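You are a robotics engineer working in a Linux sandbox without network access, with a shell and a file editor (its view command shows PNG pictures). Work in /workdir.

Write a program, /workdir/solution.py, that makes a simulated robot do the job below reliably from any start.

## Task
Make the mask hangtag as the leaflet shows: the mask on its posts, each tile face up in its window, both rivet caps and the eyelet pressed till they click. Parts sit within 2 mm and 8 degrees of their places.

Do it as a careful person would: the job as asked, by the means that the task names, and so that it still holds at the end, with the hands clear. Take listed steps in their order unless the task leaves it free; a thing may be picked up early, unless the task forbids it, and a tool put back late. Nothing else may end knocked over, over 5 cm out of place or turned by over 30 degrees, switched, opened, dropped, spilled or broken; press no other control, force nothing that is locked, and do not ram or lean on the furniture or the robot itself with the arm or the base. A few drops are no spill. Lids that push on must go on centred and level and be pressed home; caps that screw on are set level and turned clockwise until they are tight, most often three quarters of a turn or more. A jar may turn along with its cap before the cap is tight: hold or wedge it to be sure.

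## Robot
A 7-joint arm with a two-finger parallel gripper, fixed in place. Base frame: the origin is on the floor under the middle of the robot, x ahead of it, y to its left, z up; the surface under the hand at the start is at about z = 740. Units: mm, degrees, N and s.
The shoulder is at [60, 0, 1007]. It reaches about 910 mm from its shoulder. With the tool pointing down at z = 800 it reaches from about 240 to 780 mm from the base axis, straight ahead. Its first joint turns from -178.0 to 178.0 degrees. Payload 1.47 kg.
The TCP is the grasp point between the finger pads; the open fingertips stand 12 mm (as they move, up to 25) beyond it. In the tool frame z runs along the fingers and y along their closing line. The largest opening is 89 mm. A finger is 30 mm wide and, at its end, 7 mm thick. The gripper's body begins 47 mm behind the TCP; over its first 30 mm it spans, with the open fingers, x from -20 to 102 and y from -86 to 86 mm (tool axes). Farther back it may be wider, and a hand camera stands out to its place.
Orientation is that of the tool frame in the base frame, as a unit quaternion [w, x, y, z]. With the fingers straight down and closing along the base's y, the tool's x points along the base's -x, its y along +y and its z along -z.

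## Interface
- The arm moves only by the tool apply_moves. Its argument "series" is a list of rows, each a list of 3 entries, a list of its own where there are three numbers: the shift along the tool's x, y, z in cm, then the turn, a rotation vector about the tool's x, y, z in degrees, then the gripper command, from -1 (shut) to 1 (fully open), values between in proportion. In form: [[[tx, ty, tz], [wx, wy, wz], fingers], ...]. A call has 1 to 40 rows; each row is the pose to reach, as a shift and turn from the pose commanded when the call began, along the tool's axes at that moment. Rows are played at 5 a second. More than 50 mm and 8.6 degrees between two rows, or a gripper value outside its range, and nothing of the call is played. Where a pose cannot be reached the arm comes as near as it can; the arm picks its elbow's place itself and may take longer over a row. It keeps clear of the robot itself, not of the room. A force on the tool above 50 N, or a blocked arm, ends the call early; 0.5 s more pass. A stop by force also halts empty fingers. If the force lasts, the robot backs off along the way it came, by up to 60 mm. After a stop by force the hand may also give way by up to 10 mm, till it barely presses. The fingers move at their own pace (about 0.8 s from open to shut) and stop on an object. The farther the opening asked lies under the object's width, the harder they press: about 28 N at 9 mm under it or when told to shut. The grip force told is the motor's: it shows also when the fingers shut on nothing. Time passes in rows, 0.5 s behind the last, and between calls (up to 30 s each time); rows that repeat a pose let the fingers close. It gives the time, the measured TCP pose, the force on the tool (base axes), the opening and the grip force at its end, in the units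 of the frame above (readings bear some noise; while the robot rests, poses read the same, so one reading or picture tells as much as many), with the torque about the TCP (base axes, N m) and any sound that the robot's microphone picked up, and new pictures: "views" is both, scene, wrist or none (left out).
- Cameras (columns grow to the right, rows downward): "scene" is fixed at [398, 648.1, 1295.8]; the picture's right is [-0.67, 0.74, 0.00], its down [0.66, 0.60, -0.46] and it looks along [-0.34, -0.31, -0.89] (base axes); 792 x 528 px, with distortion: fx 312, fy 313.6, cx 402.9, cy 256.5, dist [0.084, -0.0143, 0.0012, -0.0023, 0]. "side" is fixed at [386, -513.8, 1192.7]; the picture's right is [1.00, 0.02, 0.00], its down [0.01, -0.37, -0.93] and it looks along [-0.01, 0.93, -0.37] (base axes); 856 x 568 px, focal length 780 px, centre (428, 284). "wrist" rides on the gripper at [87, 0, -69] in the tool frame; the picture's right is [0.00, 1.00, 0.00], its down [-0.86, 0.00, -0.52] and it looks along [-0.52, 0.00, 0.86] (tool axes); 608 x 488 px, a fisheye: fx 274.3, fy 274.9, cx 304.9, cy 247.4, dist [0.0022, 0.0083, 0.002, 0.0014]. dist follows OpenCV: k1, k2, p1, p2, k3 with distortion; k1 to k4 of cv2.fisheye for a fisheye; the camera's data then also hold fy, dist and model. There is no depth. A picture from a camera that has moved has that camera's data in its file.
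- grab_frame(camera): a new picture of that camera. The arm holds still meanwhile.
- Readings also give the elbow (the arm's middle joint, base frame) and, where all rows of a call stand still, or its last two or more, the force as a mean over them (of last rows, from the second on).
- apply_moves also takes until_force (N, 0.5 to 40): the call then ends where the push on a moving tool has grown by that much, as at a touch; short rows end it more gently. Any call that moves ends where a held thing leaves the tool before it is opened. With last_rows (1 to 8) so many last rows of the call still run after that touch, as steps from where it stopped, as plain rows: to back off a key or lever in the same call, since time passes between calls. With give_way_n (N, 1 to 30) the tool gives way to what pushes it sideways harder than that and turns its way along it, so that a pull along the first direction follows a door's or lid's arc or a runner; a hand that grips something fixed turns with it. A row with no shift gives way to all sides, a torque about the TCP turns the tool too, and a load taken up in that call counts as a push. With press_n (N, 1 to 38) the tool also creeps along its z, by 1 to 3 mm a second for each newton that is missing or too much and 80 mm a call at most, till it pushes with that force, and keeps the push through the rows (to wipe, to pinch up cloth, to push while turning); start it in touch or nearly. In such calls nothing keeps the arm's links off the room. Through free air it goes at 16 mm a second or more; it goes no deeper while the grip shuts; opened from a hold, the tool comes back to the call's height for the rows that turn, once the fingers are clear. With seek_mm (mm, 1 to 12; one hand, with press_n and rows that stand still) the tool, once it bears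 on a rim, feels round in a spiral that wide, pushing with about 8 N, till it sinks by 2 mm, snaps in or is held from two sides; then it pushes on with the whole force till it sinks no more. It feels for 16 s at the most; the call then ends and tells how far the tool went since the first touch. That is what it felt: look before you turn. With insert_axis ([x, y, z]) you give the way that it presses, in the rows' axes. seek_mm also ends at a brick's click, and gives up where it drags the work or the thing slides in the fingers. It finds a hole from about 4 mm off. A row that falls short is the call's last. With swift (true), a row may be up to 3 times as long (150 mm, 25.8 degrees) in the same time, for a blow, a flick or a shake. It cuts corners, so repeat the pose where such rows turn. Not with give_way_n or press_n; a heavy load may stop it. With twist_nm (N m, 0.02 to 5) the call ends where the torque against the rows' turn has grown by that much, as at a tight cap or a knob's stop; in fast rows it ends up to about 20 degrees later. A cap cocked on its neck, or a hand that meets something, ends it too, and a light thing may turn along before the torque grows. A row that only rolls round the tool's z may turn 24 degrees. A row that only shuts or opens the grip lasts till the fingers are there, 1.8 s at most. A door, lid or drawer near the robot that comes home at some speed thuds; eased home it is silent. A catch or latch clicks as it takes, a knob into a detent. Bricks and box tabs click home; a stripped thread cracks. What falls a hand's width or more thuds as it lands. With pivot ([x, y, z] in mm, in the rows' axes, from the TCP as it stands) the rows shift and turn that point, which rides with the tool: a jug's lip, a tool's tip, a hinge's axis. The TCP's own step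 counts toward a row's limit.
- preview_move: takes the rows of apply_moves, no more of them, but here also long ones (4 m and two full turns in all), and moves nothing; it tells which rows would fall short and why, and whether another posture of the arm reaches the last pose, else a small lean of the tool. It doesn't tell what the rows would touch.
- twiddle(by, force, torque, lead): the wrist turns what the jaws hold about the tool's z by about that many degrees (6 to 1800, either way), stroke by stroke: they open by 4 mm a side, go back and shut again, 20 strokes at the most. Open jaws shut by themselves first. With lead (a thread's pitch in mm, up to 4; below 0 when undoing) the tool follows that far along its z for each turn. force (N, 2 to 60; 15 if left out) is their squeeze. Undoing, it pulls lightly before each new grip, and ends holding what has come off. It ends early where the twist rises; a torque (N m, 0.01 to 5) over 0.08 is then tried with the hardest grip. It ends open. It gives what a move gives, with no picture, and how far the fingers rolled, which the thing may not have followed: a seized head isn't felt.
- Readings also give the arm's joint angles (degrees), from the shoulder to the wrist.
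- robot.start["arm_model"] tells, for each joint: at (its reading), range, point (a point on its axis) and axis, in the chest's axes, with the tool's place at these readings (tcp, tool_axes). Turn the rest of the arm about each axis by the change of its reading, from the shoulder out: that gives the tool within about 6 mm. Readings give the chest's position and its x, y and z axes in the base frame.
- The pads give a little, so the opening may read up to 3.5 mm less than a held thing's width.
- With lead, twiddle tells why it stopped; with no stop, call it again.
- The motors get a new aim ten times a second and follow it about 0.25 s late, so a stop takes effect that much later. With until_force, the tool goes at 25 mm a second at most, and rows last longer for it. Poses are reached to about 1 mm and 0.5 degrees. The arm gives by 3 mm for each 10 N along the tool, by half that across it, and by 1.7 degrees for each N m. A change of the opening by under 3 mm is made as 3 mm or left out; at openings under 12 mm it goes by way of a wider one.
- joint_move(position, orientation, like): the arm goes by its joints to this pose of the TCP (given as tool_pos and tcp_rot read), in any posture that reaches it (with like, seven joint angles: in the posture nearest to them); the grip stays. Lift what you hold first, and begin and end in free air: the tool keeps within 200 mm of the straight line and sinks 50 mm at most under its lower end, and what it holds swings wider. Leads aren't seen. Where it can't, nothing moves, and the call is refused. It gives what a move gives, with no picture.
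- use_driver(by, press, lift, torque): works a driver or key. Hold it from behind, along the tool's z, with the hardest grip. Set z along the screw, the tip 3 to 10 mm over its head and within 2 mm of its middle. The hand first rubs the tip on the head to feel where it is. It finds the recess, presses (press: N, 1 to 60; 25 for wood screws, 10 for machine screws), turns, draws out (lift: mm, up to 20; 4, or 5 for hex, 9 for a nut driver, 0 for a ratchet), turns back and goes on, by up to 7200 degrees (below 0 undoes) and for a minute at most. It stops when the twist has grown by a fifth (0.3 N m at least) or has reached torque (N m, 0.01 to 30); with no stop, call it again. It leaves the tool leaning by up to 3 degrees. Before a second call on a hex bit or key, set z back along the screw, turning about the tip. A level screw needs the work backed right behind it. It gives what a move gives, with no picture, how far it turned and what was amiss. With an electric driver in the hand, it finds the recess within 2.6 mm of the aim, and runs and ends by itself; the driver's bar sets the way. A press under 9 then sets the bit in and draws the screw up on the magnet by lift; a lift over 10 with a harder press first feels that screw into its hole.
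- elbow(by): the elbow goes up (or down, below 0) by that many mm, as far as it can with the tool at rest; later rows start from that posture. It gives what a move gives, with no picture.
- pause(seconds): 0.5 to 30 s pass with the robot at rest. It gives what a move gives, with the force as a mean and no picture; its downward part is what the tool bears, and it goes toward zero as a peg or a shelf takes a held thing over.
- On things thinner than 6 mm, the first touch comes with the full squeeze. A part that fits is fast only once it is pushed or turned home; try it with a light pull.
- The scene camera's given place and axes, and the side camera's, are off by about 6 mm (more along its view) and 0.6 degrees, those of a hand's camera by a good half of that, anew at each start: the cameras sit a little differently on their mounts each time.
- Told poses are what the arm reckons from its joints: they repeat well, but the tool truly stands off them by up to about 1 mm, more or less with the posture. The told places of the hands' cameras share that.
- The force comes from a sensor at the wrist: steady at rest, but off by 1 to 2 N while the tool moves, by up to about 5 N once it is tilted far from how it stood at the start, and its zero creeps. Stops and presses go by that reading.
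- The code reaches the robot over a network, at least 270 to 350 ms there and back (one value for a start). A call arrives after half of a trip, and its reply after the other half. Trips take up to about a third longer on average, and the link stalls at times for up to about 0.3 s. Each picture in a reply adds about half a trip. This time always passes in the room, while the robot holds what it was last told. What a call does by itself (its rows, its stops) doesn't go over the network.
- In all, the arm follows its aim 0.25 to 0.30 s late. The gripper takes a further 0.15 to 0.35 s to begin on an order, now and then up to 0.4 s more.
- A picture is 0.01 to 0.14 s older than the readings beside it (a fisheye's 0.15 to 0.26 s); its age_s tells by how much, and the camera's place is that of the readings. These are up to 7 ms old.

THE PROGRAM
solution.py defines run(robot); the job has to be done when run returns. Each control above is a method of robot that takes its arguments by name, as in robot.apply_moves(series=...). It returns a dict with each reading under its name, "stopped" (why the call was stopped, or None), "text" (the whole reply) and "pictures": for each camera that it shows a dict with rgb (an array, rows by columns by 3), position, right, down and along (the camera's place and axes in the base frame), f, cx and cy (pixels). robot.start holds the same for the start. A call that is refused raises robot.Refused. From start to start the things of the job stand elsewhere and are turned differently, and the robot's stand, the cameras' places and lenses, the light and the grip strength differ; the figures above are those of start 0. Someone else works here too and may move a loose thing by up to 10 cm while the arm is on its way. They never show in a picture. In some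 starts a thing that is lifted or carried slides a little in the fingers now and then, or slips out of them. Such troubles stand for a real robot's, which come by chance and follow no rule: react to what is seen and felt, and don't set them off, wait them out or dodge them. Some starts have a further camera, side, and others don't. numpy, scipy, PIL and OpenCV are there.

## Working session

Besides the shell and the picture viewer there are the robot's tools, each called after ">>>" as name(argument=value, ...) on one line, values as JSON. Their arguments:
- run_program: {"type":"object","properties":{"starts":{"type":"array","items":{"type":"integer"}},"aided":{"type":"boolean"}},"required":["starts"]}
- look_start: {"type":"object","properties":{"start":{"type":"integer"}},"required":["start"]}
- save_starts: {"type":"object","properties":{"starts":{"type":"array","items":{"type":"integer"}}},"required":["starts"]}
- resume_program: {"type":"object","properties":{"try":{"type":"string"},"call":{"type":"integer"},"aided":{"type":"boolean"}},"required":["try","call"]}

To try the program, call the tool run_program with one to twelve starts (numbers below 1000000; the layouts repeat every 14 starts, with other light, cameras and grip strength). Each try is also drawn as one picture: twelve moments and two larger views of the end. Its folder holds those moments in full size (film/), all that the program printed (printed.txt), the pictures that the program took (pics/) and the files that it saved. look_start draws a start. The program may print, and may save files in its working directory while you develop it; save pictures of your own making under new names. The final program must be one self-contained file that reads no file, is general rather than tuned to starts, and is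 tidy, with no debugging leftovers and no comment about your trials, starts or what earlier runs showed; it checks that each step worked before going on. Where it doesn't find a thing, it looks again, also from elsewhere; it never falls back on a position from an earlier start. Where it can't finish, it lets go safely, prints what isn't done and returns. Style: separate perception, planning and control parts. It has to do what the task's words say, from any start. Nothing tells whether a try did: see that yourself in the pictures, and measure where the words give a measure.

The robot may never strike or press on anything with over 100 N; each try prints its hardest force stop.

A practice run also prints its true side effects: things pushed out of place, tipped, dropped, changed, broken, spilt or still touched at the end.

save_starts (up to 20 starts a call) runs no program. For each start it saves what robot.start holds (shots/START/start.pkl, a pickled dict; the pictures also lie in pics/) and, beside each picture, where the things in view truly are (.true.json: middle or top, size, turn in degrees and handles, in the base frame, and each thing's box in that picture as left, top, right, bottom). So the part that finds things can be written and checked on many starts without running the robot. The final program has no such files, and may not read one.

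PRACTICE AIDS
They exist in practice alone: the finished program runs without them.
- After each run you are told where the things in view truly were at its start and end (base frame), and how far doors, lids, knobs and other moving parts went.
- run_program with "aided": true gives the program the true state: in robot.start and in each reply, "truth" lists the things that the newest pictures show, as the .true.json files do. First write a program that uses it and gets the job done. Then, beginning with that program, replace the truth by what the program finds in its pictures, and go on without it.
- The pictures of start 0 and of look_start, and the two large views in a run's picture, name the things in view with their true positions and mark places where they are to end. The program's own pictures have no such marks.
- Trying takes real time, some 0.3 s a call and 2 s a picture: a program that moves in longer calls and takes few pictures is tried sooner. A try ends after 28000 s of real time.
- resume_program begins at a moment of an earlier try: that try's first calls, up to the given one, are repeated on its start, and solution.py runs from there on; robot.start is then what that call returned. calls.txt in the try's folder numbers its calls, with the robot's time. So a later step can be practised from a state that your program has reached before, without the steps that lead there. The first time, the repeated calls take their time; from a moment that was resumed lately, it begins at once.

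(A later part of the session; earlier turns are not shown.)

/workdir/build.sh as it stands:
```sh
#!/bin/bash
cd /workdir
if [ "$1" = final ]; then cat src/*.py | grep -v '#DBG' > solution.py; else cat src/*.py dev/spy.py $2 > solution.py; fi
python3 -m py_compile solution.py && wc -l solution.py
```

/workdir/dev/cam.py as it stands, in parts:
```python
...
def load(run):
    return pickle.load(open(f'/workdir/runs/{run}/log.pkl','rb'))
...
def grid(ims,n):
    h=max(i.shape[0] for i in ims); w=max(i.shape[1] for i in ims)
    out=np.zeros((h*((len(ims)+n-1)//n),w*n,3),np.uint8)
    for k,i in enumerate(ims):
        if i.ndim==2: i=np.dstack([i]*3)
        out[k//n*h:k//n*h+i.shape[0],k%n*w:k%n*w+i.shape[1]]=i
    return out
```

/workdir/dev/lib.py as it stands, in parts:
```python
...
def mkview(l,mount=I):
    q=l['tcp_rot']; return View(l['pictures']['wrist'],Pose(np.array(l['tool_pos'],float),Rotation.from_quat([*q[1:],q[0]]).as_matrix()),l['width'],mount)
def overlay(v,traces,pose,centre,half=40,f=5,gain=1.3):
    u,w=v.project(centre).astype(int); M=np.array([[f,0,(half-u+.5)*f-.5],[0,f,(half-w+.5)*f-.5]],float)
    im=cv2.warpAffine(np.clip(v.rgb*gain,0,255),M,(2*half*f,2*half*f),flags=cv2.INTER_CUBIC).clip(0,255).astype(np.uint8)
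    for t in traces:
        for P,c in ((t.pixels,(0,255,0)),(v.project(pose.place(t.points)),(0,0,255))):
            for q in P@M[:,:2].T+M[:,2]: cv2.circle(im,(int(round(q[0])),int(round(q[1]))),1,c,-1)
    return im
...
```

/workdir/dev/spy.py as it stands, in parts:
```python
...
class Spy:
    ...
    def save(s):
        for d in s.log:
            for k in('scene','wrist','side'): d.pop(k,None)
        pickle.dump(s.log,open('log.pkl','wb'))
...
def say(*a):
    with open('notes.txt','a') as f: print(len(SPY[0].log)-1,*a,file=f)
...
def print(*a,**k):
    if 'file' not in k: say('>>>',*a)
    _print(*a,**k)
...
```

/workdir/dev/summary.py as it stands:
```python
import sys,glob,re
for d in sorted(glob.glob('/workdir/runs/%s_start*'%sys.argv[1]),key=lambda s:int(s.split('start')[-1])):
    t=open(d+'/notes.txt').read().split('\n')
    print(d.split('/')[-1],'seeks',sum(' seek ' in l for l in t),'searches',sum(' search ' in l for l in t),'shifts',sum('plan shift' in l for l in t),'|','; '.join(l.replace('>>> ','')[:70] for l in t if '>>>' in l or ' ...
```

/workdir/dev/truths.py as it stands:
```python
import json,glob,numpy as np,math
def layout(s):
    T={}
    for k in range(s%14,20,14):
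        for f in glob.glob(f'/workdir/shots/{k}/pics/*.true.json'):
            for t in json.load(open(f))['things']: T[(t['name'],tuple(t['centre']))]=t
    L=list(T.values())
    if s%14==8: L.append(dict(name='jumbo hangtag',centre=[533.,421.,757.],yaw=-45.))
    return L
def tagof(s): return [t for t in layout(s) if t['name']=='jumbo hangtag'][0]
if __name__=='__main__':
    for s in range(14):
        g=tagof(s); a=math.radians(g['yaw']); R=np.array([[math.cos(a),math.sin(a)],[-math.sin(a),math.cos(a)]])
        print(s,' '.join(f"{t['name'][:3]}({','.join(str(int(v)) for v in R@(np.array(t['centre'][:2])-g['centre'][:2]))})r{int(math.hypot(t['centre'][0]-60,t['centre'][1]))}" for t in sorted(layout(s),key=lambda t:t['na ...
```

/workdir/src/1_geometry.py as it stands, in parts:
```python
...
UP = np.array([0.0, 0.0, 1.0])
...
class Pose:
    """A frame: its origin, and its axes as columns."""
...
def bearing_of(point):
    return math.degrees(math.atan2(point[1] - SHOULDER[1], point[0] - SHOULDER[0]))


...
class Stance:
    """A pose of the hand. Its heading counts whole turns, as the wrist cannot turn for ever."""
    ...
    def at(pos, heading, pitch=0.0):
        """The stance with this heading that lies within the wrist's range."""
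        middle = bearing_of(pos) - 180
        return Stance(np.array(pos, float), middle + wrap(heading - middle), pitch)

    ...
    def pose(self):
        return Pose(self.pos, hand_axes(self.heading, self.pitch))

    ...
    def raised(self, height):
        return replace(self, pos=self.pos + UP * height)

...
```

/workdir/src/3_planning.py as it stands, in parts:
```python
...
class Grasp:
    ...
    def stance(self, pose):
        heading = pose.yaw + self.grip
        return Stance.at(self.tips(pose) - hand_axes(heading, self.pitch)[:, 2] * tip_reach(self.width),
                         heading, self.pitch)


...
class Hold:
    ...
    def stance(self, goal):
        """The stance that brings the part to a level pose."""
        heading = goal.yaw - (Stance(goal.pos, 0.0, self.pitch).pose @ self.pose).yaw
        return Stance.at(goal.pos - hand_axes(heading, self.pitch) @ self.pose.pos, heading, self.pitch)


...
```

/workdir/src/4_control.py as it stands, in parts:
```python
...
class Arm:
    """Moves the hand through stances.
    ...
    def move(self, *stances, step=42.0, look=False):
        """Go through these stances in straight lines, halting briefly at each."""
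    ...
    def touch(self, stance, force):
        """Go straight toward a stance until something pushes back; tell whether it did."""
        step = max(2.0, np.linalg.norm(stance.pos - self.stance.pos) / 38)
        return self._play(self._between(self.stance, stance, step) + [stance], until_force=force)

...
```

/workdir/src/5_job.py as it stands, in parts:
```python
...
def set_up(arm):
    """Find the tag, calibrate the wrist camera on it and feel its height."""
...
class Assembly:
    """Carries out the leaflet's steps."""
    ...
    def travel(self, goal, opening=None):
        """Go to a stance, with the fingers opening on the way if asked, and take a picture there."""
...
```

```bash
cd /workdir; python3 dev/summary.py 011; sed -n '/===== lower/,$p' runs/011_start39/notes.txt | cut -c1-200 | head -30; echo; sed -n '/===== triang/,$p' runs/011_start40/notes.txt | cut -c1-200 | head -30; sed -n '/===== round/,/===== oval/p' runs/011_start31/notes.txt | cut -c1-200 | head -8
```

```text
011_start30 seeks 3 searches 0 shifts 0 | 141 The hangtag is complete.
011_start31 seeks 2 searches 1 shifts 2 | 64 round tile: the fingers closed to 0 mm, not to 21 mm; 169 The hangtag is complete.
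011_start32 seeks 5 searches 0 shifts 1 | 154 The hangtag is complete.
011_start33 seeks 4 searches 1 shifts 1 | 104 arched tile: it slipped out of the fingers; 151 The hangtag is complete.
011_start34 seeks 2 searches 1 shifts 0 | 112 oblong tile: the fingers closed to 0 mm, not to 26 mm; 152 The hangtag is complete.
011_start35 seeks 3 searches 0 shifts 1 | 149 The hangtag is complete.
011_start36 seeks 1 searches 0 shifts 1 | 62 oval tile: it no longer lies where it was seen; 150 The hangtag is complete.
011_start37 seeks 1 searches 0 shifts 0 | 144 The hangtag is complete.
011_start39 seeks 1 searches 43 shifts 0 | 43 lower rivet cap: it slipped out of the fingers; 49 lower rivet cap: it slipped out of the fingers; 122 Stopped: no rivet cap was found lying face up; 123 Not done: lower rivet cap, round tile, oval tile, square tile, tri
011_start40 seeks 3 searches 0 shifts 0 | 96 triangular tile: it slipped out of the fingers; 102 triangular tile: it no longer lies where it was seen; 107 triangular tile: it no longer lies where it was seen; 112 triangular tile: it no longer lies where it was seen; 119 triangular tile: it no longer lies where it was seen; 124 triangular tile: it no longer lies where it was seen; 128 Stopped: the triangular tile could not be fitted; 129 Not done: triangular tile, arched tile, oblong tile, eyelet
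37 ===== lower rivet cap
37 plan seat cost 0.1 grip 195 pitch 0 tip 2.0 spare 14.0 rolls 66 -79 [152.2 647.4 740.4] [325.5 383.7 759.5]
43     ['stopped in row 10: the held thing left the tool; the commanded pose is now the measured one'] 0.0
43 >>> lower rivet cap: it slipped out of the fingers
44 search [207.5 496.  860.4]
44 plan seat cost 5.1 grip 180 pitch 6 tip 2.0 spare 14.0 rolls 76 -80 [201.4 572.5 740.4] [325.5 383.7 759.5]
49     ['stopped in row 18: the held thing left the tool; the commanded pose is now the measured one'] 0.0
49 >>> lower rivet cap: it slipped out of the fingers
50 search [275.7 381.1 860.4]
50 plan seat cost 0.1 grip 225 pitch 0 tip 2.0 spare 14.0 rolls 19 -79 [276.2 448.8 740.6] [325.5 383.7 759.5]
55   true [1.1 0.1 1.2] yaw -0 tilt 179 w 12.4
55 held [-0.5  0.9 -0.2] yaw -0.0 36 0.68 free [-0.   0.9 -1.1] [-0.2 -5.2  0. ] 37
57 touch [0.4 0.2 6.3]
58     ['the tool went since the first touch: [-3.1, 3.7, -5.7]', 'stopped in row 2: it sank and bears again, or is held from two sides; the commanded pose is now the measured o'] 12.0
58 seek [-2.5  4.1  0.2]
60 grip press [322.7 388.9 786.2] 0
64 seated? lower rivet cap [-5.4  2.2  0.3] yaw -0.0 tilt 0.0 29 0.56
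65 seated? lower rivet cap [-8.1  1.  -0.1] yaw 0.0 tilt 0.0 27 0.54
66 seated? lower rivet cap [-9.1  1.7 -0. ] yaw 0.0 tilt 0.0 32 0.64
67 seated? lower rivet cap [-6.4  1.4 -0.1] yaw 0.0 tilt 0.1 32 0.64
68 search [298.7 345.1 860.4]
71 search [370.9 371.8 860.4]
75 search [298.3 422.1 860.4]
76 search [323.9 480.7 860.4]
77 search [203.9 360.2 860.4]
78 search [451.4 353.7 860.4]
79 search [331.5 233.2 860.4]
80 search [196.3 607.7 860.4]
81 search [ 76.4 487.2 860.4]
82 search [579.  226.7 860.4]

91 ===== triangular tile
91 plan seat cost 0.0 grip 240 pitch 0 tip 5.5 spare 14.0 rolls 8 33 [438.9 249.5 740.5] [323.4 301.4 751.8]
96     ['stopped in row 12: the held thing left the tool; the commanded pose is now the measured one'] 0.0
96 >>> triangular tile: it slipped out of the fingers
98 seated? triangular tile [ 2.  -2.1 -0.1] yaw 0.5 tilt 8.0 57 0.95
99 seated? triangular tile [ 2.6 -1.2  0.4] yaw 0.2 tilt 4.9 58 0.97
100 seated? triangular tile [ 2.1 -0.8  0.2] yaw 0.5 tilt 6.2 58 0.97
101 seated? triangular tile [ 2.5 -0.8  2.1] yaw -0.5 tilt 5.3 60 1.00
101 plan seat cost 0.0 grip 240 pitch 0 tip 5.5 spare 14.0 rolls 33 33 [323.6 300.3 755.3] [322.9 301.2 751.3]
102 >>> triangular tile: it no longer lies where it was seen
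103 seated? triangular tile [ 2.  -2.1 -0.2] yaw 0.8 tilt 8.0 58 0.97
104 seated? triangular tile [ 2.6 -1.2  0.5] yaw 0.2 tilt 4.9 58 0.97
105 seated? triangular tile [ 1.9 -0.8  0.4] yaw 0.4 tilt 4.6 58 0.97
106 seated? triangular tile [ 3.1 -1.7  2. ] yaw -0.8 tilt 5.5 60 1.00
106 plan seat cost 0.0 grip 240 pitch 0 tip 5.5 spare 14.0 rolls 34 33 [324.  299.9 755.4] [323.6 301.9 751.6]
107 >>> triangular tile: it no longer lies where it was seen
108 seated? triangular tile [ 1.9 -2.1 -0.1] yaw 0.6 tilt 7.9 58 0.97
109 seated? triangular tile [ 2.3 -1.2  0.7] yaw -0.1 tilt 4.7 59 0.98
110 seated? triangular tile [ 1.9 -0.8  0.4] yaw 0.5 tilt 5.1 59 0.98
111 seated? triangular tile [ 2.3 -1.   2. ] yaw -0.4 tilt 5.8 60 1.00
111 plan seat cost 0.0 grip 240 pitch 0 tip 5.5 spare 14.0 rolls 33 33 [323.5 300.3 755.4] [323.1 301.  751.5]
112 >>> triangular tile: it no longer lies where it was seen
113 seated? triangular tile [ 2.  -2.2 -0.2] yaw 0.8 tilt 7.8 58 0.97
114 seated? triangular tile [ 2.7 -1.1  0.5] yaw 0.2 tilt 5.2 59 0.98
115 seated? triangular tile [ 1.9 -0.8  0.4] yaw 0.4 tilt 4.9 58 0.97
118 seated? triangular tile [ 2.5 -0.9  2.2] yaw -0.3 tilt 5.6 60 1.00
118 plan seat cost 0.0 grip 240 pitch 0 tip 5.5 spare 14.0 rolls 33 33 [323.7 300.3 755.4] [323.1 301.1 751.1]
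119 >>> triangular tile: it no longer lies where it was seen
120 seated? triangular tile [ 1.9 -2.1 -0.1] yaw 0.7 tilt 7.7 58 0.97
121 seated? triangular tile [ 2.6 -1.2  0.4] yaw 0.2 tilt 4.9 58 0.97
59 ===== round tile
59 plan seat cost 0.0 grip 150 pitch 0 tip 5.5 spare 14.0 rolls 66 73 [555.5 368.5 740. ] [563.  472.1 751.3]
64 >>> round tile: the fingers closed to 0 mm, not to 21 mm
66 search [517.8 340.4 860.1]
66 plan seat cost 0.0 grip 195 pitch 0 tip 5.5 spare 14.0 rolls 16 73 [535.9 294.4 740. ] [563.  472.1 751.3]
71   true [-1.3 -0.4  0. ] yaw -0 tilt 0 w 20.9
71 held [-0.5 -0.3 -0.1] yaw -0.0 59 0.92 free [-0.6 -0.4 -0.1] [ 0.6 -0.5 -0. ] 60
73 touch [ 0.8 -0.1  0.9]
```

```bash
cd /workdir/dev; cat > t11.py <<'E'
from lib import *
# track one part through a run
r=sys.argv[1]; name=sys.argv[2]; a,b=map(int,sys.argv[3:5])
L=load(r)
for k in range(a,min(b,len(L)-1)+1):
    l=L[k]; print(k,l['tool_pos'],l['width'],l['time_s'],(l['stopped'] or '')[:50],[(t['centre'],t['tilt'],t['yaw']) for t in l.get('truth',[]) if name in t['name']])
E
python3 t11.py 011_start39 cap 44 70 | cut -c1-260
```

```text
44 [207.9, 495.8, 860.3] 88.8 119.1  [([369.0, 427.0, 764.0], 0, 165.0), ([201.0, 571.0, 746.0], 90, -66.0)]
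45 [197.2, 573.2, 814.3] 26.4 122.9  [([369.0, 427.0, 764.0], 0, 165.0), ([201.0, 571.0, 746.0], 90, -66.0)]
46 [195.0, 572.1, 780.6] 26.4 125.6  [([369.0, 427.0, 764.0], 0, 165.0), ([201.0, 571.0, 746.0], 90, -66.0)]
47 [195.2, 572.4, 769.2] 26.4 127.8  [([369.0, 427.0, 764.0], 0, 165.0), ([201.0, 571.0, 746.0], 90, -66.0)]
48 [195.2, 572.5, 769.3] 14.0 129.7  [([369.0, 427.0, 764.0], 0, 165.0), ([201.0, 571.0, 747.0], 90, -67.0)]
49 [298.8, 422.0, 806.7] 0.0 134.1 stopped in row 18: the held thing left the tool; t [([369.0, 427.0, 764.0], 0, 165.0), ([278.0, 448.0, 745.0], 180, -112.0)]
50 [275.3, 381.5, 860.5] 88.8 137.0  [([369.0, 427.0, 764.0], 0, 165.0), ([278.0, 448.0, 745.0], 180, -112.0)]
51 [275.8, 448.6, 812.4] 26.0 139.4  [([369.0, 427.0, 764.0], 0, 165.0), ([278.0, 448.0, 745.0], 180, -112.0)]
52 [275.8, 448.4, 779.5] 26.0 142.1  [([369.0, 427.0, 764.0], 0, 165.0), ([278.0, 448.0, 745.0], 180, -112.0)]
53 [275.6, 448.3, 767.9] 26.0 144.3  [([369.0, 427.0, 764.0], 0, 165.0), ([278.0, 448.0, 745.0], 180, -112.0)]
54 [275.6, 448.4, 768.0] 12.4 146.6  [([369.0, 427.0, 764.0], 0, 165.0), ([277.0, 449.0, 745.0], 179, -114.0)]
55 [326.0, 383.1, 802.4] 12.4 151.5  [([369.0, 427.0, 764.0], 0, 165.0), ([325.0, 384.0, 779.0], 179, -24.0)]
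56 [324.7, 383.9, 795.4] 12.4 153.4  [([369.0, 427.0, 764.0], 0, 165.0), ([324.0, 385.0, 772.0], 179, -24.0)]
57 [324.9, 384.1, 792.7] 12.4 155.0 stopped in row 4: the force on the tool changed by [([369.0, 427.0, 764.0], 0, 165.0), ([324.0, 385.0, 770.0], 179, -24.0)]
58 [322.0, 388.0, 786.6] 12.0 160.9 stopped in row 2: it sank and bears again, or is h [([369.0, 425.0, 764.0], 0, 165.0), ([321.0, 389.0, 764.0], 176, -25.0)]
59 [322.7, 389.2, 786.0] 12.0 163.3  [([369.0, 426.0, 764.0], 0, 165.0), ([322.0, 390.0, 764.0], 178, -26.0)]
60 [322.7, 388.9, 786.2] 12.0 164.6  [([369.0, 426.0, 764.0], 0, 165.0), ([322.0, 389.0, 764.0], 178, -26.0)]
61 [321.6, 388.4, 785.1] 18.4 166.9  [([369.0, 426.0, 764.0], 0, 165.0), ([322.0, 389.0, 764.0], 180, -26.0)]
62 [322.8, 389.2, 802.0] 18.4 168.4  [([369.0, 426.0, 764.0], 0, 165.0), ([322.0, 389.0, 764.0], 180, -26.0)]
63 [322.6, 389.1, 806.1] 18.4 169.8  [([369.0, 426.0, 764.0], 0, 165.0), ([322.0, 389.0, 764.0], 180, -26.0)]
64 [323.2, 388.7, 825.7] 60.0 171.9  [([369.0, 426.0, 764.0], 0, 165.0), ([322.0, 389.0, 764.0], 180, -26.0)]
65 [292.5, 350.7, 830.6] 60.0 176.4  [([369.0, 426.0, 764.0], 0, 165.0), ([322.0, 389.0, 764.0], 180, -26.0)]
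66 [280.3, 395.8, 830.5] 60.0 180.0  [([369.0, 426.0, 764.0], 0, 165.0), ([322.0, 389.0, 764.0], 180, -26.0)]
67 [337.8, 338.5, 830.1] 60.0 185.0  [([369.0, 426.0, 764.0], 0, 165.0), ([322.0, 389.0, 764.0], 180, -26.0)]
68 [298.5, 345.0, 860.7] 88.8 188.1  [([369.0, 426.0, 764.0], 0, 165.0), ([322.0, 389.0, 764.0], 180, -26.0)]
69 [298.6, 345.0, 860.6] 88.8 189.6  [([369.0, 426.0, 764.0], 0, 165.0), ([322.0, 389.0, 764.0], 180, -26.0)]
70 [298.6, 345.0, 860.6] 88.8 190.9  [([369.0, 426.0, 764.0], 0, 165.0), ([322.0, 389.0, 764.0], 180, -26.0)]
```

```bash
cd /workdir/dev; cat > t10.py <<'E'
from lib import *
ims=[]
for arg in sys.argv[1:]:
    r,name,ks=arg.split(':'); L=load(r); mp,ma,tp,ty=L[0]['cal']; m=Pose(mp,ma)
    for k in map(int,ks.split(',')):
        while not L[k]['pictures']: k+=1
        v=mkview(L[k],m); t=[t for t in L[k]['truth'] if name in t['name']]
        if not t: continue
        t=max(t,key=lambda t:t['tilt'])
        ims.append(overlay(v,[],I,np.array(t['centre']),half=36,f=4))
save('a1.png',grid(ims,5))
E
python3 t10.py 011_start39:cap:41,44,45,50,51,55,64,65,66,67 011_start40:triang:98,99,100,101,102
```

```text
(no output)
```

View /workdir/v/a1.png

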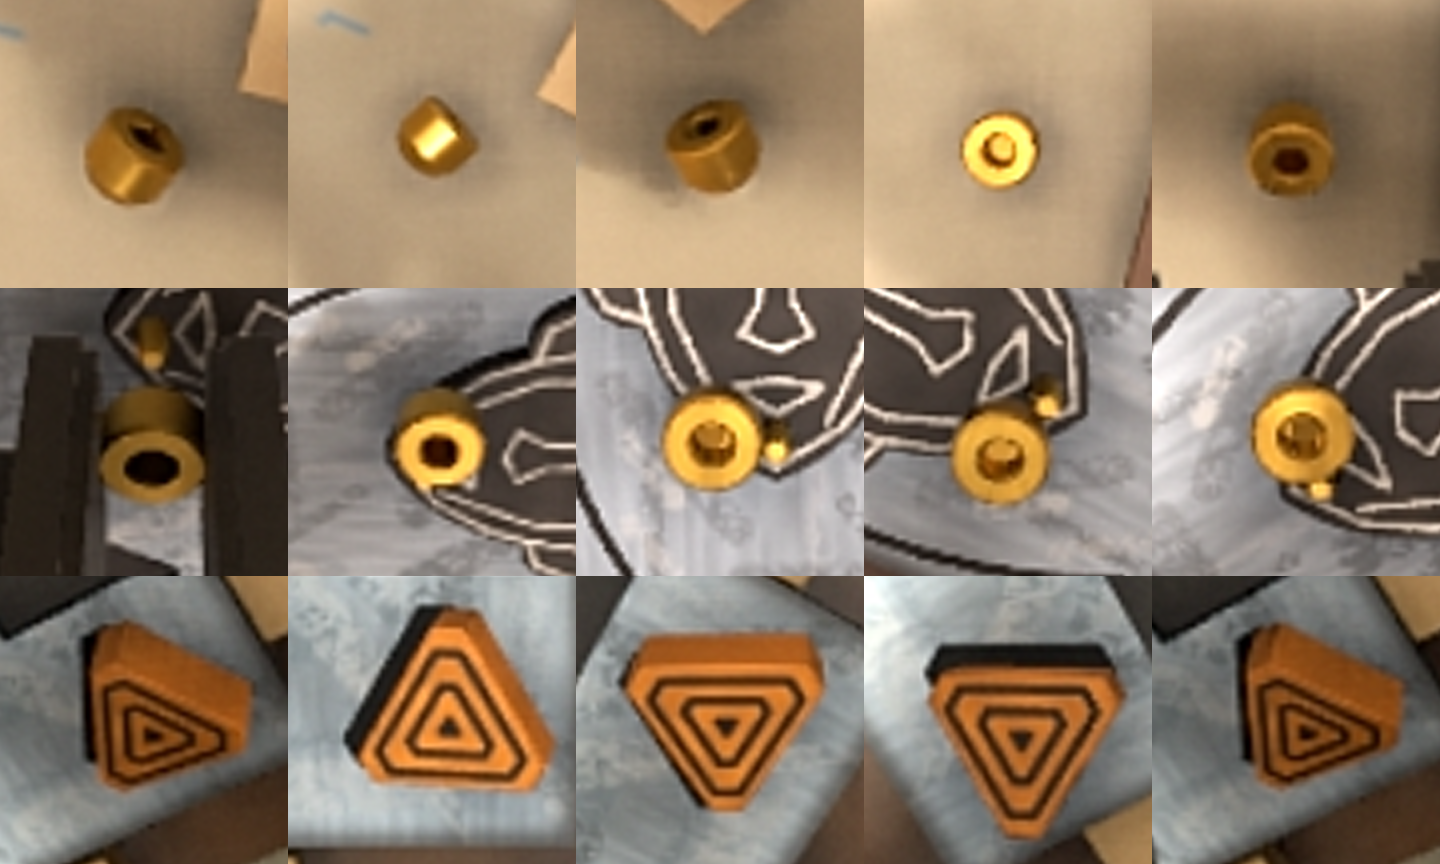

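```bash
cd /workdir/dev; python3 - <<'E'
from lib import *
L=load('011_start39')
import pprint
for j in L[0]['arm_model']['joints'] if 'joints' in L[0]['arm_model'] else [L[0]['arm_model']]: print(j)
print({k:v for k,v in L[0]['arm_model'].items() if k!='joints'})
L=load('010_start24')
for k,l in enumerate(L):
    if l.get('tag')=='arched tile': print(k,l['tool_pos'],l['joint angles'])
E
cat e5.py | head -30
```

```text
{'at': [60.94, 1.58, 3.42, 105.68, -0.09, 72.71, -115.65], 'range': [[-175.0, 175.0], [-116.0, 118.0], [-175.0, 175.0], [-3.0, 181.0], [-175.0, 175.0], [-95.0, 178.0], [-175.0, 175.0]], 'point': [[60.0, 0.0, 0.0], [60.0, 0.0, 0.0], [63.9, 7.1, 292.9], [86.6, 54.4, 291.4], [238.1, 370.0, 263.8], [238.1, 370.0, 263.8], [270.9, 438.6, 166.9]], 'axis': [[0.0, 0.0, 1.0], [-0.8741, 0.4858, 0.0], [0.0134, 0.0241, 0.9996], [-0.9015, 0.4327, 0.0016], [0.4128, 0.8611, -0.2967], [-0.9017, 0.4323, 0.0002], [0.0001, 0.0005, -1.0]], 'slides': [False, False, False, False, False, False, False], 'tcp': [270.9, 438.6, 17.1], 'tool_axes': [[-1.0, -0.0007, -0.0001], [-0.0007, 1.0, 0.0005], [0.0001, 0.0005, -1.0]]}
{'at': [60.94, 1.58, 3.42, 105.68, -0.09, 72.71, -115.65], 'range': [[-175.0, 175.0], [-116.0, 118.0], [-175.0, 175.0], [-3.0, 181.0], [-175.0, 175.0], [-95.0, 178.0], [-175.0, 175.0]], 'point': [[60.0, 0.0, 0.0], [60.0, 0.0, 0.0], [63.9, 7.1, 292.9], [86.6, 54.4, 291.4], [238.1, 370.0, 263.8], [238.1, 370.0, 263.8], [270.9, 438.6, 166.9]], 'axis': [[0.0, 0.0, 1.0], [-0.8741, 0.4858, 0.0], [0.0134, 0.0241, 0.9996], [-0.9015, 0.4327, 0.0016], [0.4128, 0.8611, -0.2967], [-0.9017, 0.4323, 0.0002], [0.0001, 0.0005, -1.0]], 'slides': [False, False, False, False, False, False, False], 'tcp': [270.9, 438.6, 17.1], 'tool_axes': [[-1.0, -0.0007, -0.0001], [-0.0007, 1.0, 0.0005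], [0.0001, 0.0005, -1.0]]}
99 [796.3, 314.1, 816.9] [16.7, 63.6, 11.0, 53.7, -8.2, 37.8, -6.1]
100 [796.5, 312.4, 784.4] [16.9, 66.7, 10.5, 53.4, -8.4, 35.1, -5.7]
101 [796.6, 312.4, 771.5] [17.0, 68.2, 10.4, 52.8, -8.4, 34.1, -5.7]
102 [796.5, 312.3, 771.4] [16.8, 67.9, 10.6, 53.7, -8.3, 33.1, -5.8]
103 [670.8, 233.0, 792.9] [-0.4, 38.5, 21.0, 107.0, -7.9, 12.7, -19.1]
104 [671.1, 233.2, 771.5] [0.5, 41.2, 19.9, 106.5, -8.5, 10.4, -19.0]
105 [671.1, 233.2, 771.5] [0.5, 41.2, 19.9, 106.5, -8.5, 10.4, -19.0]
106 [670.6, 233.1, 786.9] [-0.2, 39.2, 20.7, 106.9, -8.1, 12.0, -19.1]
107 [670.9, 233.1, 806.5] [-1.0, 36.9, 21.7, 107.0, -7.5, 14.2, -19.2]
108 [671.1, 232.9, 860.2] [-3.2, 30.9, 24.5, 106.5, -5.5, 20.7, -19.8]
109 [670.8, 232.5, 860.7] [15.7, 28.5, 4.5, 105.7, 17.8, 22.5, -35.9]
110 [674.1, 235.4, 815.5] [36.2, 48.6, -23.0, 74.1, 19.8, 61.1, 60.6]
111 [674.2, 235.0, 780.0] [35.7, 51.6, -21.9, 75.1, 20.6, 57.2, 60.1]
112 [673.9, 235.0, 770.3] [35.6, 52.4, -21.7, 75.2, 20.8, 56.2, 59.9]
113 [673.9, 235.0, 770.5] [35.6, 52.4, -21.7, 75.2, 20.8, 56.2, 59.9]
114 [483.1, 391.2, 794.2] [46.2, 32.7, -4.0, 101.8, 3.0, 45.8, -3.9]
115 [483.1, 392.2, 787.7] [46.1, 33.5, -3.7, 101.6, 2.9, 45.1, -4.7]
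116 [483.3, 392.2, 784.6] [46.0, 33.8, -3.6, 101.7, 2.9, 44.8, -4.7]
117 [482.2, 391.3, 781.9] [46.3, 33.2, -3.7, 103.6, 2.3, 42.3, -3.7]
118 [482.3, 391.2, 781.9] [45.8, 33.2, -3.4, 103.5, 2.8, 42.4, -4.2]
119 [482.4, 391.6, 797.6] [45.8, 31.6, -3.4, 103.2, 2.6, 44.3, -4.1]
120 [481.9, 390.9, 806.6] [45.8, 30.5, -3.4, 103.4, 2.5, 45.1, -4.0]
121 [482.4, 391.3, 825.4] [45.8, 28.7, -3.4, 102.6, 2.3, 47.6, -3.9]
def run(robot):
    spy=Spy(robot)
    try: work(spy)
    finally: spy.save()
def work(robot):
    a=Arm(robot); a.opening=0
    def say(t):
        r=a.reply; print(len(robot.log)-1,t,'t',r['time_s'],a.pose.pos,'yaw %.2f tilt %.2f'%(Pose(a.pose.pos,a.pose.axes@hand_axes(0).T).yaw,Pose(a.pose.pos,a.pose.axes@hand_axes(0).T).tilt),'F',np.array(r.get('mean force',r['wrist_force'])),r['width'],[round(x) for x in r['joint angles']],r['stopped'],[l for l in r['text'].split('\n') if not any(l.startswith(k) for k in('time_s','tool_pos','tcp_rot','wrist_','mean force','width','gripper_f','joint','elbow','chest','stopped in row'))] or '')
    say('start'); p0=a.pose.pos.copy()
    a.go(p0+UP*30); 
    a.reply=robot.elbow(by=200); say('elbow'); print(a.reply['elbow'])
    a.go(p0,step=10); say('back')
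    for off,n,mm in (((0,0),8,3),((1.0,0),8,3),((0,1.5),5,3),((-1.5,-1),3,2),((-.7,.7),8,1.5),((1.,1.),10,4)):
        a.go(p0+[*off,0],step=3); say('hover %s'%(off,))
        a.reply=robot.apply_moves(series=[[[0,0,0],[0,0,0],-1]]*2,press_n=n,seek_mm=mm,views='wrist'); say('seek'); print('   d',a.pose.pos-p0)
        a.aim=Pose(a.pose.pos,a.aim.axes)
        a.go(a.aim.pos+UP*8,step=3); say('up'); a.aim=Pose(a.pose.pos,a.aim.axes)
```

```bash
cd /workdir; cat > dev/e7.py <<'E'
def work(robot):
    arm=Arm(robot); w=Assembly(arm,set_up(arm)); b=w.bench
    spot=np.array([420.,60,b.table])
    for roll in (80,45,-60):
        h=bearing_of(spot)-180-roll
        w.travel(Stance.at(spot+UP*110,h),20.0)
        for p in (-50,-60,-68,-74,-80):
            s=Stance.at(spot+UP*(25*math.cos(math.radians(p))-15*math.sin(math.radians(p))),h,p)
            try:
                arm.move(s.raised(70)); j0=arm.reply['joint angles']
                if roll==80 or p>-70:
                    arm.move(s.raised(28)); t=arm.touch(s.raised(-3),3.0)
                    say(roll,p,t,arm.pose.pos-s.pos,arm.reply['joint angles'],arm.reply['wrist_force'],arm.reply['elbow'])
                    if p in(-68,-80): robot.grab_frame(camera='scene')
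                    arm.move(s.raised(70))
                else: say(roll,p,'high',j0)
            except Mishap as m: say(roll,p,m,arm.pose.pos-s.pos,arm.reply['joint angles']); arm.move(arm.stance.raised(40)); break
        arm.move(Stance.at(spot+UP*110,h)); say('back',arm.reply['joint angles'])
E
./build.sh dev dev/e7.py
```

```text
1553 solution.py
```

>>> run_program(starts=[22], aided=true)

```text
start 22: the program ran to its end; ended at 171 s after 68 calls; force stops 0; side effects: none; picture: runs/012_start22/film.png
truly, at the start (base frame, mm): chipboard mask middle [424.0, 578.0, 756.0], turned -22.0 degrees; round tile middle [647.0, 273.0, 745.0], turned 8.0 degrees; square tile middle [711.0, 259.0, 745.0], turned -17.0 degrees; oval tile middle [547.0, 238.0, 745.0], turned -127.0 degrees; oblong tile middle [383.0, 452.0, 745.0], turned 8.0 degrees; arched tile middle [515.0, 550.0, 745.0], turned -125.0 degrees; triangular tile middle [604.0, 219.0, 745.0], turned 122.0 degrees; rivet cap middle [368.0, 361.0, 745.0], turned -132.0 degrees; rivet cap middle [343.0, 608.0, 745.0], turned 57.0 degrees; eyelet middle [241.0, 551.0, 745.0], turned -105.0 degrees; jumbo hangtag middle [534.0, 421.0, 757.0], turned -45.0 degrees
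truly, at the end (base frame, mm): chipboard mask middle [424.0, 578.0, 756.0], turned -22.0 degrees; round tile middle [647.0, 273.0, 745.0], turned 8.0 degrees; square tile middle [711.0, 259.0, 745.0], turned -17.0 degrees; oval tile middle [547.0, 238.0, 745.0], turned -127.0 degrees; oblong tile middle [383.0, 452.0, 745.0], turned 8.0 degrees; arched tile middle [515.0, 550.0, 745.0], turned -125.0 degrees; triangular tile middle [604.0, 219.0, 745.0], turned 122.0 degrees; rivet cap middle [368.0, 361.0, 745.0], turned -132.0 degrees; rivet cap middle [343.0, 608.0, 745.0], turned 57.0 degrees; eyelet middle [241.0, 551.0, 745.0], turned -105.0 degrees; jumbo hangtag middle [534.0, 421.0, 757.0], turned -45.0 degrees; spacer middle [817.0, -31.0, 744.0], turned -45.0 degrees
```

```bash
cd /workdir; cat runs/012_start22/notes.txt | cut -c1-220; ls runs/012_start22/pics | tail -8
```

```text
5 tag [533.8 420.6 755.4] mount [ 5.2 -1.  -2.5]
12 80 -50 False [ 0.1 -0.3 -2.7] [36.7, 18.2, -3.5, 140.7, -60.7, 56.7, 155.0] [0.0, 0.0, -0.2] [174.9, 82.0, 1269.2]
16 80 -60 False [ 0.   0.  -3.5] [39.8, 25.3, -1.4, 136.4, -62.3, 66.7, 161.2] [0.3, -0.2, -0.4] [194.0, 110.1, 1248.9]
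20 80 -68 False [ 0.  -0.2 -3.1] [42.4, 31.6, -0.8, 132.5, -62.6, 74.5, 164.6] [0.2, 0.0, -0.4] [207.0, 133.2, 1228.9]
25 80 -74 False [ 0.2 -0.2 -3. ] [44.4, 36.5, -0.9, 129.3, -62.5, 79.7, 166.8] [0.2, -0.2, 0.0] [215.0, 151.0, 1210.9]
29 80 -80 False [-0.1 -0.4 -2.4] [46.6, 41.5, -1.3, 126.2, -62.2, 84.8, 168.3] [0.1, 0.0, -0.2] [221.0, 168.8, 1192.0]
32 back [30.0, -9.5, -20.7, 147.8, -5.1, 41.5, 83.6]
38 45 -50 False [ 0.3 -0.1 -3.3] [-21.3, 12.9, 49.0, 156.8, -105.0, 53.9, 158.1] [0.1, -0.1, -0.4] [166.9, 0.9, 1285.0]
42 45 -60 False [ 0.1 -0.3 -3.1] [-18.7, 24.2, 52.5, 156.9, -108.6, 75.0, 164.9] [0.4, -0.3, -0.3] [215.1, -8.0, 1261.0]
46 45 -68 False [ 0.1  0.  -2.7] [-13.8, 35.0, 51.1, 155.7, -111.2, 92.5, 169.6] [0.2, 0.0, -0.3] [259.0, -7.0, 1227.9]
49 45 -74 high [-21.6, 19.8, 64.8, 159.6, -102.2, 88.7, 164.8]
50 45 -80 high [-12.4, 28.4, 57.4, 158.0, -104.2, 101.7, 169.0]
51 back [2.3, -9.0, 7.1, 147.9, 2.0, 41.2, 43.3]
55 -60 -50 False [ 0.   0.1 -2.6] [17.4, 14.4, -30.3, 150.2, 86.0, 56.5, -157.8] [-0.2, -0.4, 0.2] [178.9, 9.8, 1280.0]
59 -60 -60 False [-0.2  0.  -3.4] [14.1, 23.0, -33.3, 147.8, 88.9, 72.2, -166.0] [0.0, -0.2, -0.2] [217.1, 10.2, 1260.0]
63 -60 -68 False [-0.1  0.  -2.7] [10.1, 30.4, -33.3, 145.5, 90.5, 84.1, -171.4] [0.1, -0.3, 0.4] [248.0, 4.0, 1238.1]
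66 -60 -74 high [9.9, 18.4, -37.1, 148.6, 83.7, 86.4, -164.3]
67 -60 -80 high [5.5, 25.5, -35.0, 146.1, 84.9, 95.7, -169.0]
68 back [13.4, -9.1, -4.0, 147.9, -0.8, 41.3, -59.5]
047_wrist.json
047_wrist.png
064_scene.json
064_scene.png
070_wrist.json
070_wrist.png
086_scene.json
086_scene.png
```

```bash
cd /workdir; cat > dev/e7.py <<'E'
def work(robot):
    arm=Arm(robot); w=Assembly(arm,set_up(arm)); b=w.bench
    spot=np.array([610.,40,b.table])
    for roll,ps in ((80,(0,10,20,-10,-20,-35,-50,-60,-70,-78,-85)),(-80,(-75,)),(110,(-75,)),(45,(-75,))):
        h=bearing_of(spot)-180-roll
        w.travel(Stance.at(spot+UP*110,h),20.0)
        for p in ps:
            s=Stance.at(spot+UP*(25*math.cos(math.radians(p))+15*abs(math.sin(math.radians(p)))),h,p)
            try:
                arm.move(s.raised(50),s.raised(20 if p<-60 else 5)); t=arm.touch(s.raised(-12),2.0)
                say(roll,p,t,arm.pose.pos-s.pos,arm.reply['joint angles'],arm.reply['wrist_force'],arm.reply['wrist_torque'])
                if p in(-70,-85): robot.grab_frame(camera='scene')
                arm.move(s.raised(50))
            except Mishap as m: say(roll,p,m,arm.pose.pos-s.pos,arm.reply['joint angles']); arm.move(arm.stance.raised(40)); break
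        arm.move(Stance.at(spot+UP*110,h)); say('back',arm.reply['joint angles'])
E
./build.sh dev dev/e7.py
```

```text
1550 solution.py
```

>>> run_program(starts=[22], aided=true)

```text
start 22: the program ran to its end; ended at 164 s after 67 calls; force stops 0; side effects: none; picture: runs/013_start22/film.png
truly, at the start (base frame, mm): chipboard mask middle [424.0, 578.0, 756.0], turned -22.0 degrees; round tile middle [647.0, 273.0, 745.0], turned 8.0 degrees; square tile middle [711.0, 259.0, 745.0], turned -17.0 degrees; oval tile middle [547.0, 238.0, 745.0], turned -127.0 degrees; oblong tile middle [383.0, 452.0, 745.0], turned 8.0 degrees; arched tile middle [515.0, 550.0, 745.0], turned -125.0 degrees; triangular tile middle [604.0, 219.0, 745.0], turned 122.0 degrees; rivet cap middle [368.0, 361.0, 745.0], turned -132.0 degrees; rivet cap middle [343.0, 608.0, 745.0], turned 57.0 degrees; eyelet middle [241.0, 551.0, 745.0], turned -105.0 degrees; jumbo hangtag middle [534.0, 421.0, 757.0], turned -45.0 degrees
truly, at the end (base frame, mm): chipboard mask middle [424.0, 578.0, 756.0], turned -22.0 degrees; round tile middle [647.0, 273.0, 745.0], turned 8.0 degrees; square tile middle [711.0, 259.0, 745.0], turned -17.0 degrees; oval tile middle [547.0, 238.0, 745.0], turned -127.0 degrees; oblong tile middle [383.0, 452.0, 745.0], turned 8.0 degrees; arched tile middle [515.0, 550.0, 745.0], turned -125.0 degrees; triangular tile middle [604.0, 219.0, 745.0], turned 122.0 degrees; rivet cap middle [368.0, 361.0, 745.0], turned -132.0 degrees; rivet cap middle [343.0, 608.0, 745.0], turned 57.0 degrees; eyelet middle [241.0, 551.0, 745.0], turned -105.0 degrees; spacer middle [817.0, -31.0, 744.0], turned -45.0 degrees; blue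 ring middle [884.0, 22.0, 749.0], turned -45.0 degrees; spacer middle [863.0, -77.0, 744.0], turned -45.0 degrees; green ring middle [947.0, 85.0, 749.0], turned -45.0 degrees; spacer middle [909.0, -123.0, 744.0], turned -45.0 degrees; screw handle middle [955.0, -49.0, 767.0], turned -45.0 degrees
```

```bash
cd /workdir; cat runs/013_start22/notes.txt | cut -c1-220; ls runs/013_start22/pics | grep scene.png
```

```text
5 tag [533.7 420.5 755.3] mount [ 5.1 -1.  -2.3]
11 80 0 True [ 0.4  0.  -0.1] [26.6, 34.6, -24.3, 108.3, 20.9, 41.3, 65.9] [0.1, -0.5, 0.2] [0.09, 0.06, 0.0]
14 80 10 True [ 0.4  0.4 -0. ] [19.3, 34.9, -20.2, 105.3, 29.1, 47.4, 57.4] [-0.5, -0.1, 0.8] [0.02, -0.03, -0.01]
17 80 20 True [-0.1  0.2 -0.1] [12.0, 36.6, -16.7, 101.5, 36.4, 55.2, 49.7] [-0.1, -0.4, 0.7] [0.05, 0.02, 0.01]
20 80 -10 True [0.1 0.3 0.1] [32.9, 34.6, -27.7, 110.4, 9.1, 37.7, 78.3] [0.0, 0.0, 0.6] [0.03, 0.03, 0.01]
23 80 -20 True [ 0.3 -0.2 -0.1] [40.9, 36.8, -33.4, 111.1, -1.3, 36.5, 90.0] [0.0, 0.2, 0.5] [-0.02, 0.04, 0.01]
26 80 -35 True [ 0.1 -0.3  0.1] [51.7, 42.9, -41.0, 110.0, -13.3, 38.8, 104.9] [-0.1, 0.0, 0.9] [0.0, 0.04, -0.01]
29 80 -50 True [0.1 0.1 0. ] [59.9, 52.0, -46.2, 106.7, -20.9, 44.1, 116.3] [0.2, 0.2, 0.6] [-0.04, 0.06, -0.05]
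32 80 -60 True [0.1 0.  0. ] [63.6, 59.1, -48.2, 103.5, -24.0, 48.9, 122.0] [-0.2, -0.3, 0.5] [-0.04, 0.01, -0.01]
35 80 -70 True [ 0.1 -0.2  0.2] [66.3, 66.4, -49.5, 99.8, -26.2, 54.1, 126.5] [0.0, -0.5, 0.7] [0.04, 0.07, -0.01]
39 80 -78 True [-0.2 -0.1 16.5] [68.4, 71.0, -51.1, 97.1, -28.1, 59.6, 128.3] [-0.2, -0.2, 0.5] [0.01, 0.04, 0.0]
42 80 -85 True [ 1.1 -1.1 26.8] [69.3, 73.6, -52.0, 95.9, -29.3, 62.0, 129.3] [0.7, -0.1, 0.3] [-0.02, 0.04, -0.1]
45 back [27.1, 25.8, -26.9, 105.7, 16.6, 52.4, 67.7]
50 -80 -75 True [-0.2  0.1 -0.3] [-55.4, 67.5, 45.5, 96.5, 32.7, 59.9, -131.7] [0.1, -0.3, 1.4] [-0.04, 0.04, -0.01]
52 back [-17.4, 24.9, 24.0, 106.3, -12.3, 51.5, -71.7]
58 110 -75 True [ 0.2  0.6 10.6] [41.9, 82.0, -38.3, 50.1, -18.8, 102.1, 126.3] [0.4, 0.1, 0.0] [-0.03, 0.02, -0.07]
60 back [27.5, 25.4, -26.2, 106.2, 14.2, 51.7, 100.3]
65 45 -75 True [-0.8  0.1 10.6] [47.0, 41.1, -24.1, 122.9, -102.1, 54.7, 165.5] [0.2, -0.2, 0.2] [-0.04, 0.06, -0.02]
67 back [2.2, 22.8, 2.1, 106.9, -0.9, 50.2, 45.7]
000_scene.png
049_scene.png
058_scene.png
```

```bash
cd /workdir/dev; python3 - <<'E'
from lib import *
L=load('013_start22'); ims=[]
for l in L:
    if l['call']=='grab_frame':
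        im=l['pictures']['scene']['rgb']; ims.append(im)
print([ (k,l['tool_pos'],l['wrist_force'],l['wrist_torque'],l['stopped']) for k,l in enumerate(L) if k in (39,42,58,65)])
import glob
f=sorted(glob.glob('/workdir/runs/013_start22/film/*')); print(f)
save('a1.png',grid(ims,2))
E
```

```text
[(39, [609.8, 39.9, 776.9], [-0.2, -0.2, 0.5], [0.01, 0.04, 0.0], "stopped in row 4: the force on the tool changed by as much as was asked; the commanded pose now lies on the row's line, as far along as the tool got"), (42, [611.1, 38.9, 784.4], [0.7, -0.1, 0.3], [-0.02, 0.04, -0.1], "stopped in row 2: the force on the tool changed by as much as was asked; the commanded pose now lies on the row's line, as far along as the tool got"), (58, [610.2, 40.6, 772.1], [0.4, 0.1, 0.0], [-0.03, 0.02, -0.07], "stopped in row 7: the force on the tool changed by as much as was asked; the commanded pose now lies on the row's line, as far along as the tool got"), (65, [609.2, 40.1, 772.1], [0.2, -0.2, 0.2], [-0.04, 0.06, -0.02], "stopped in row 6: the force on the tool changed by as much as was asked; the commanded pose now lies on the row's line, as far along as the tool got")]
['/workdir/runs/013_start22/film/00_0s.png', '/workdir/runs/013_start22/film/01_15s.png', '/workdir/runs/013_start22/film/02_36s.png', '/workdir/runs/013_start22/film/03_48s.png', '/workdir/runs/013_start22/film/04_61s.png', '/workdir/runs/013_start22/film/05_80s.png', '/workdir/runs/013_start22/film/06_86s.png', '/workdir/runs/013_start22/film/07_97s.png', '/workdir/runs/013_start22/film/08_112s.png', '/workdir/runs/013_start22/film/09_126s.png', '/workdir/runs/013_start22/film/10_152s.png', '/workdir/runs/013_start22/film/11_164s.png']
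```

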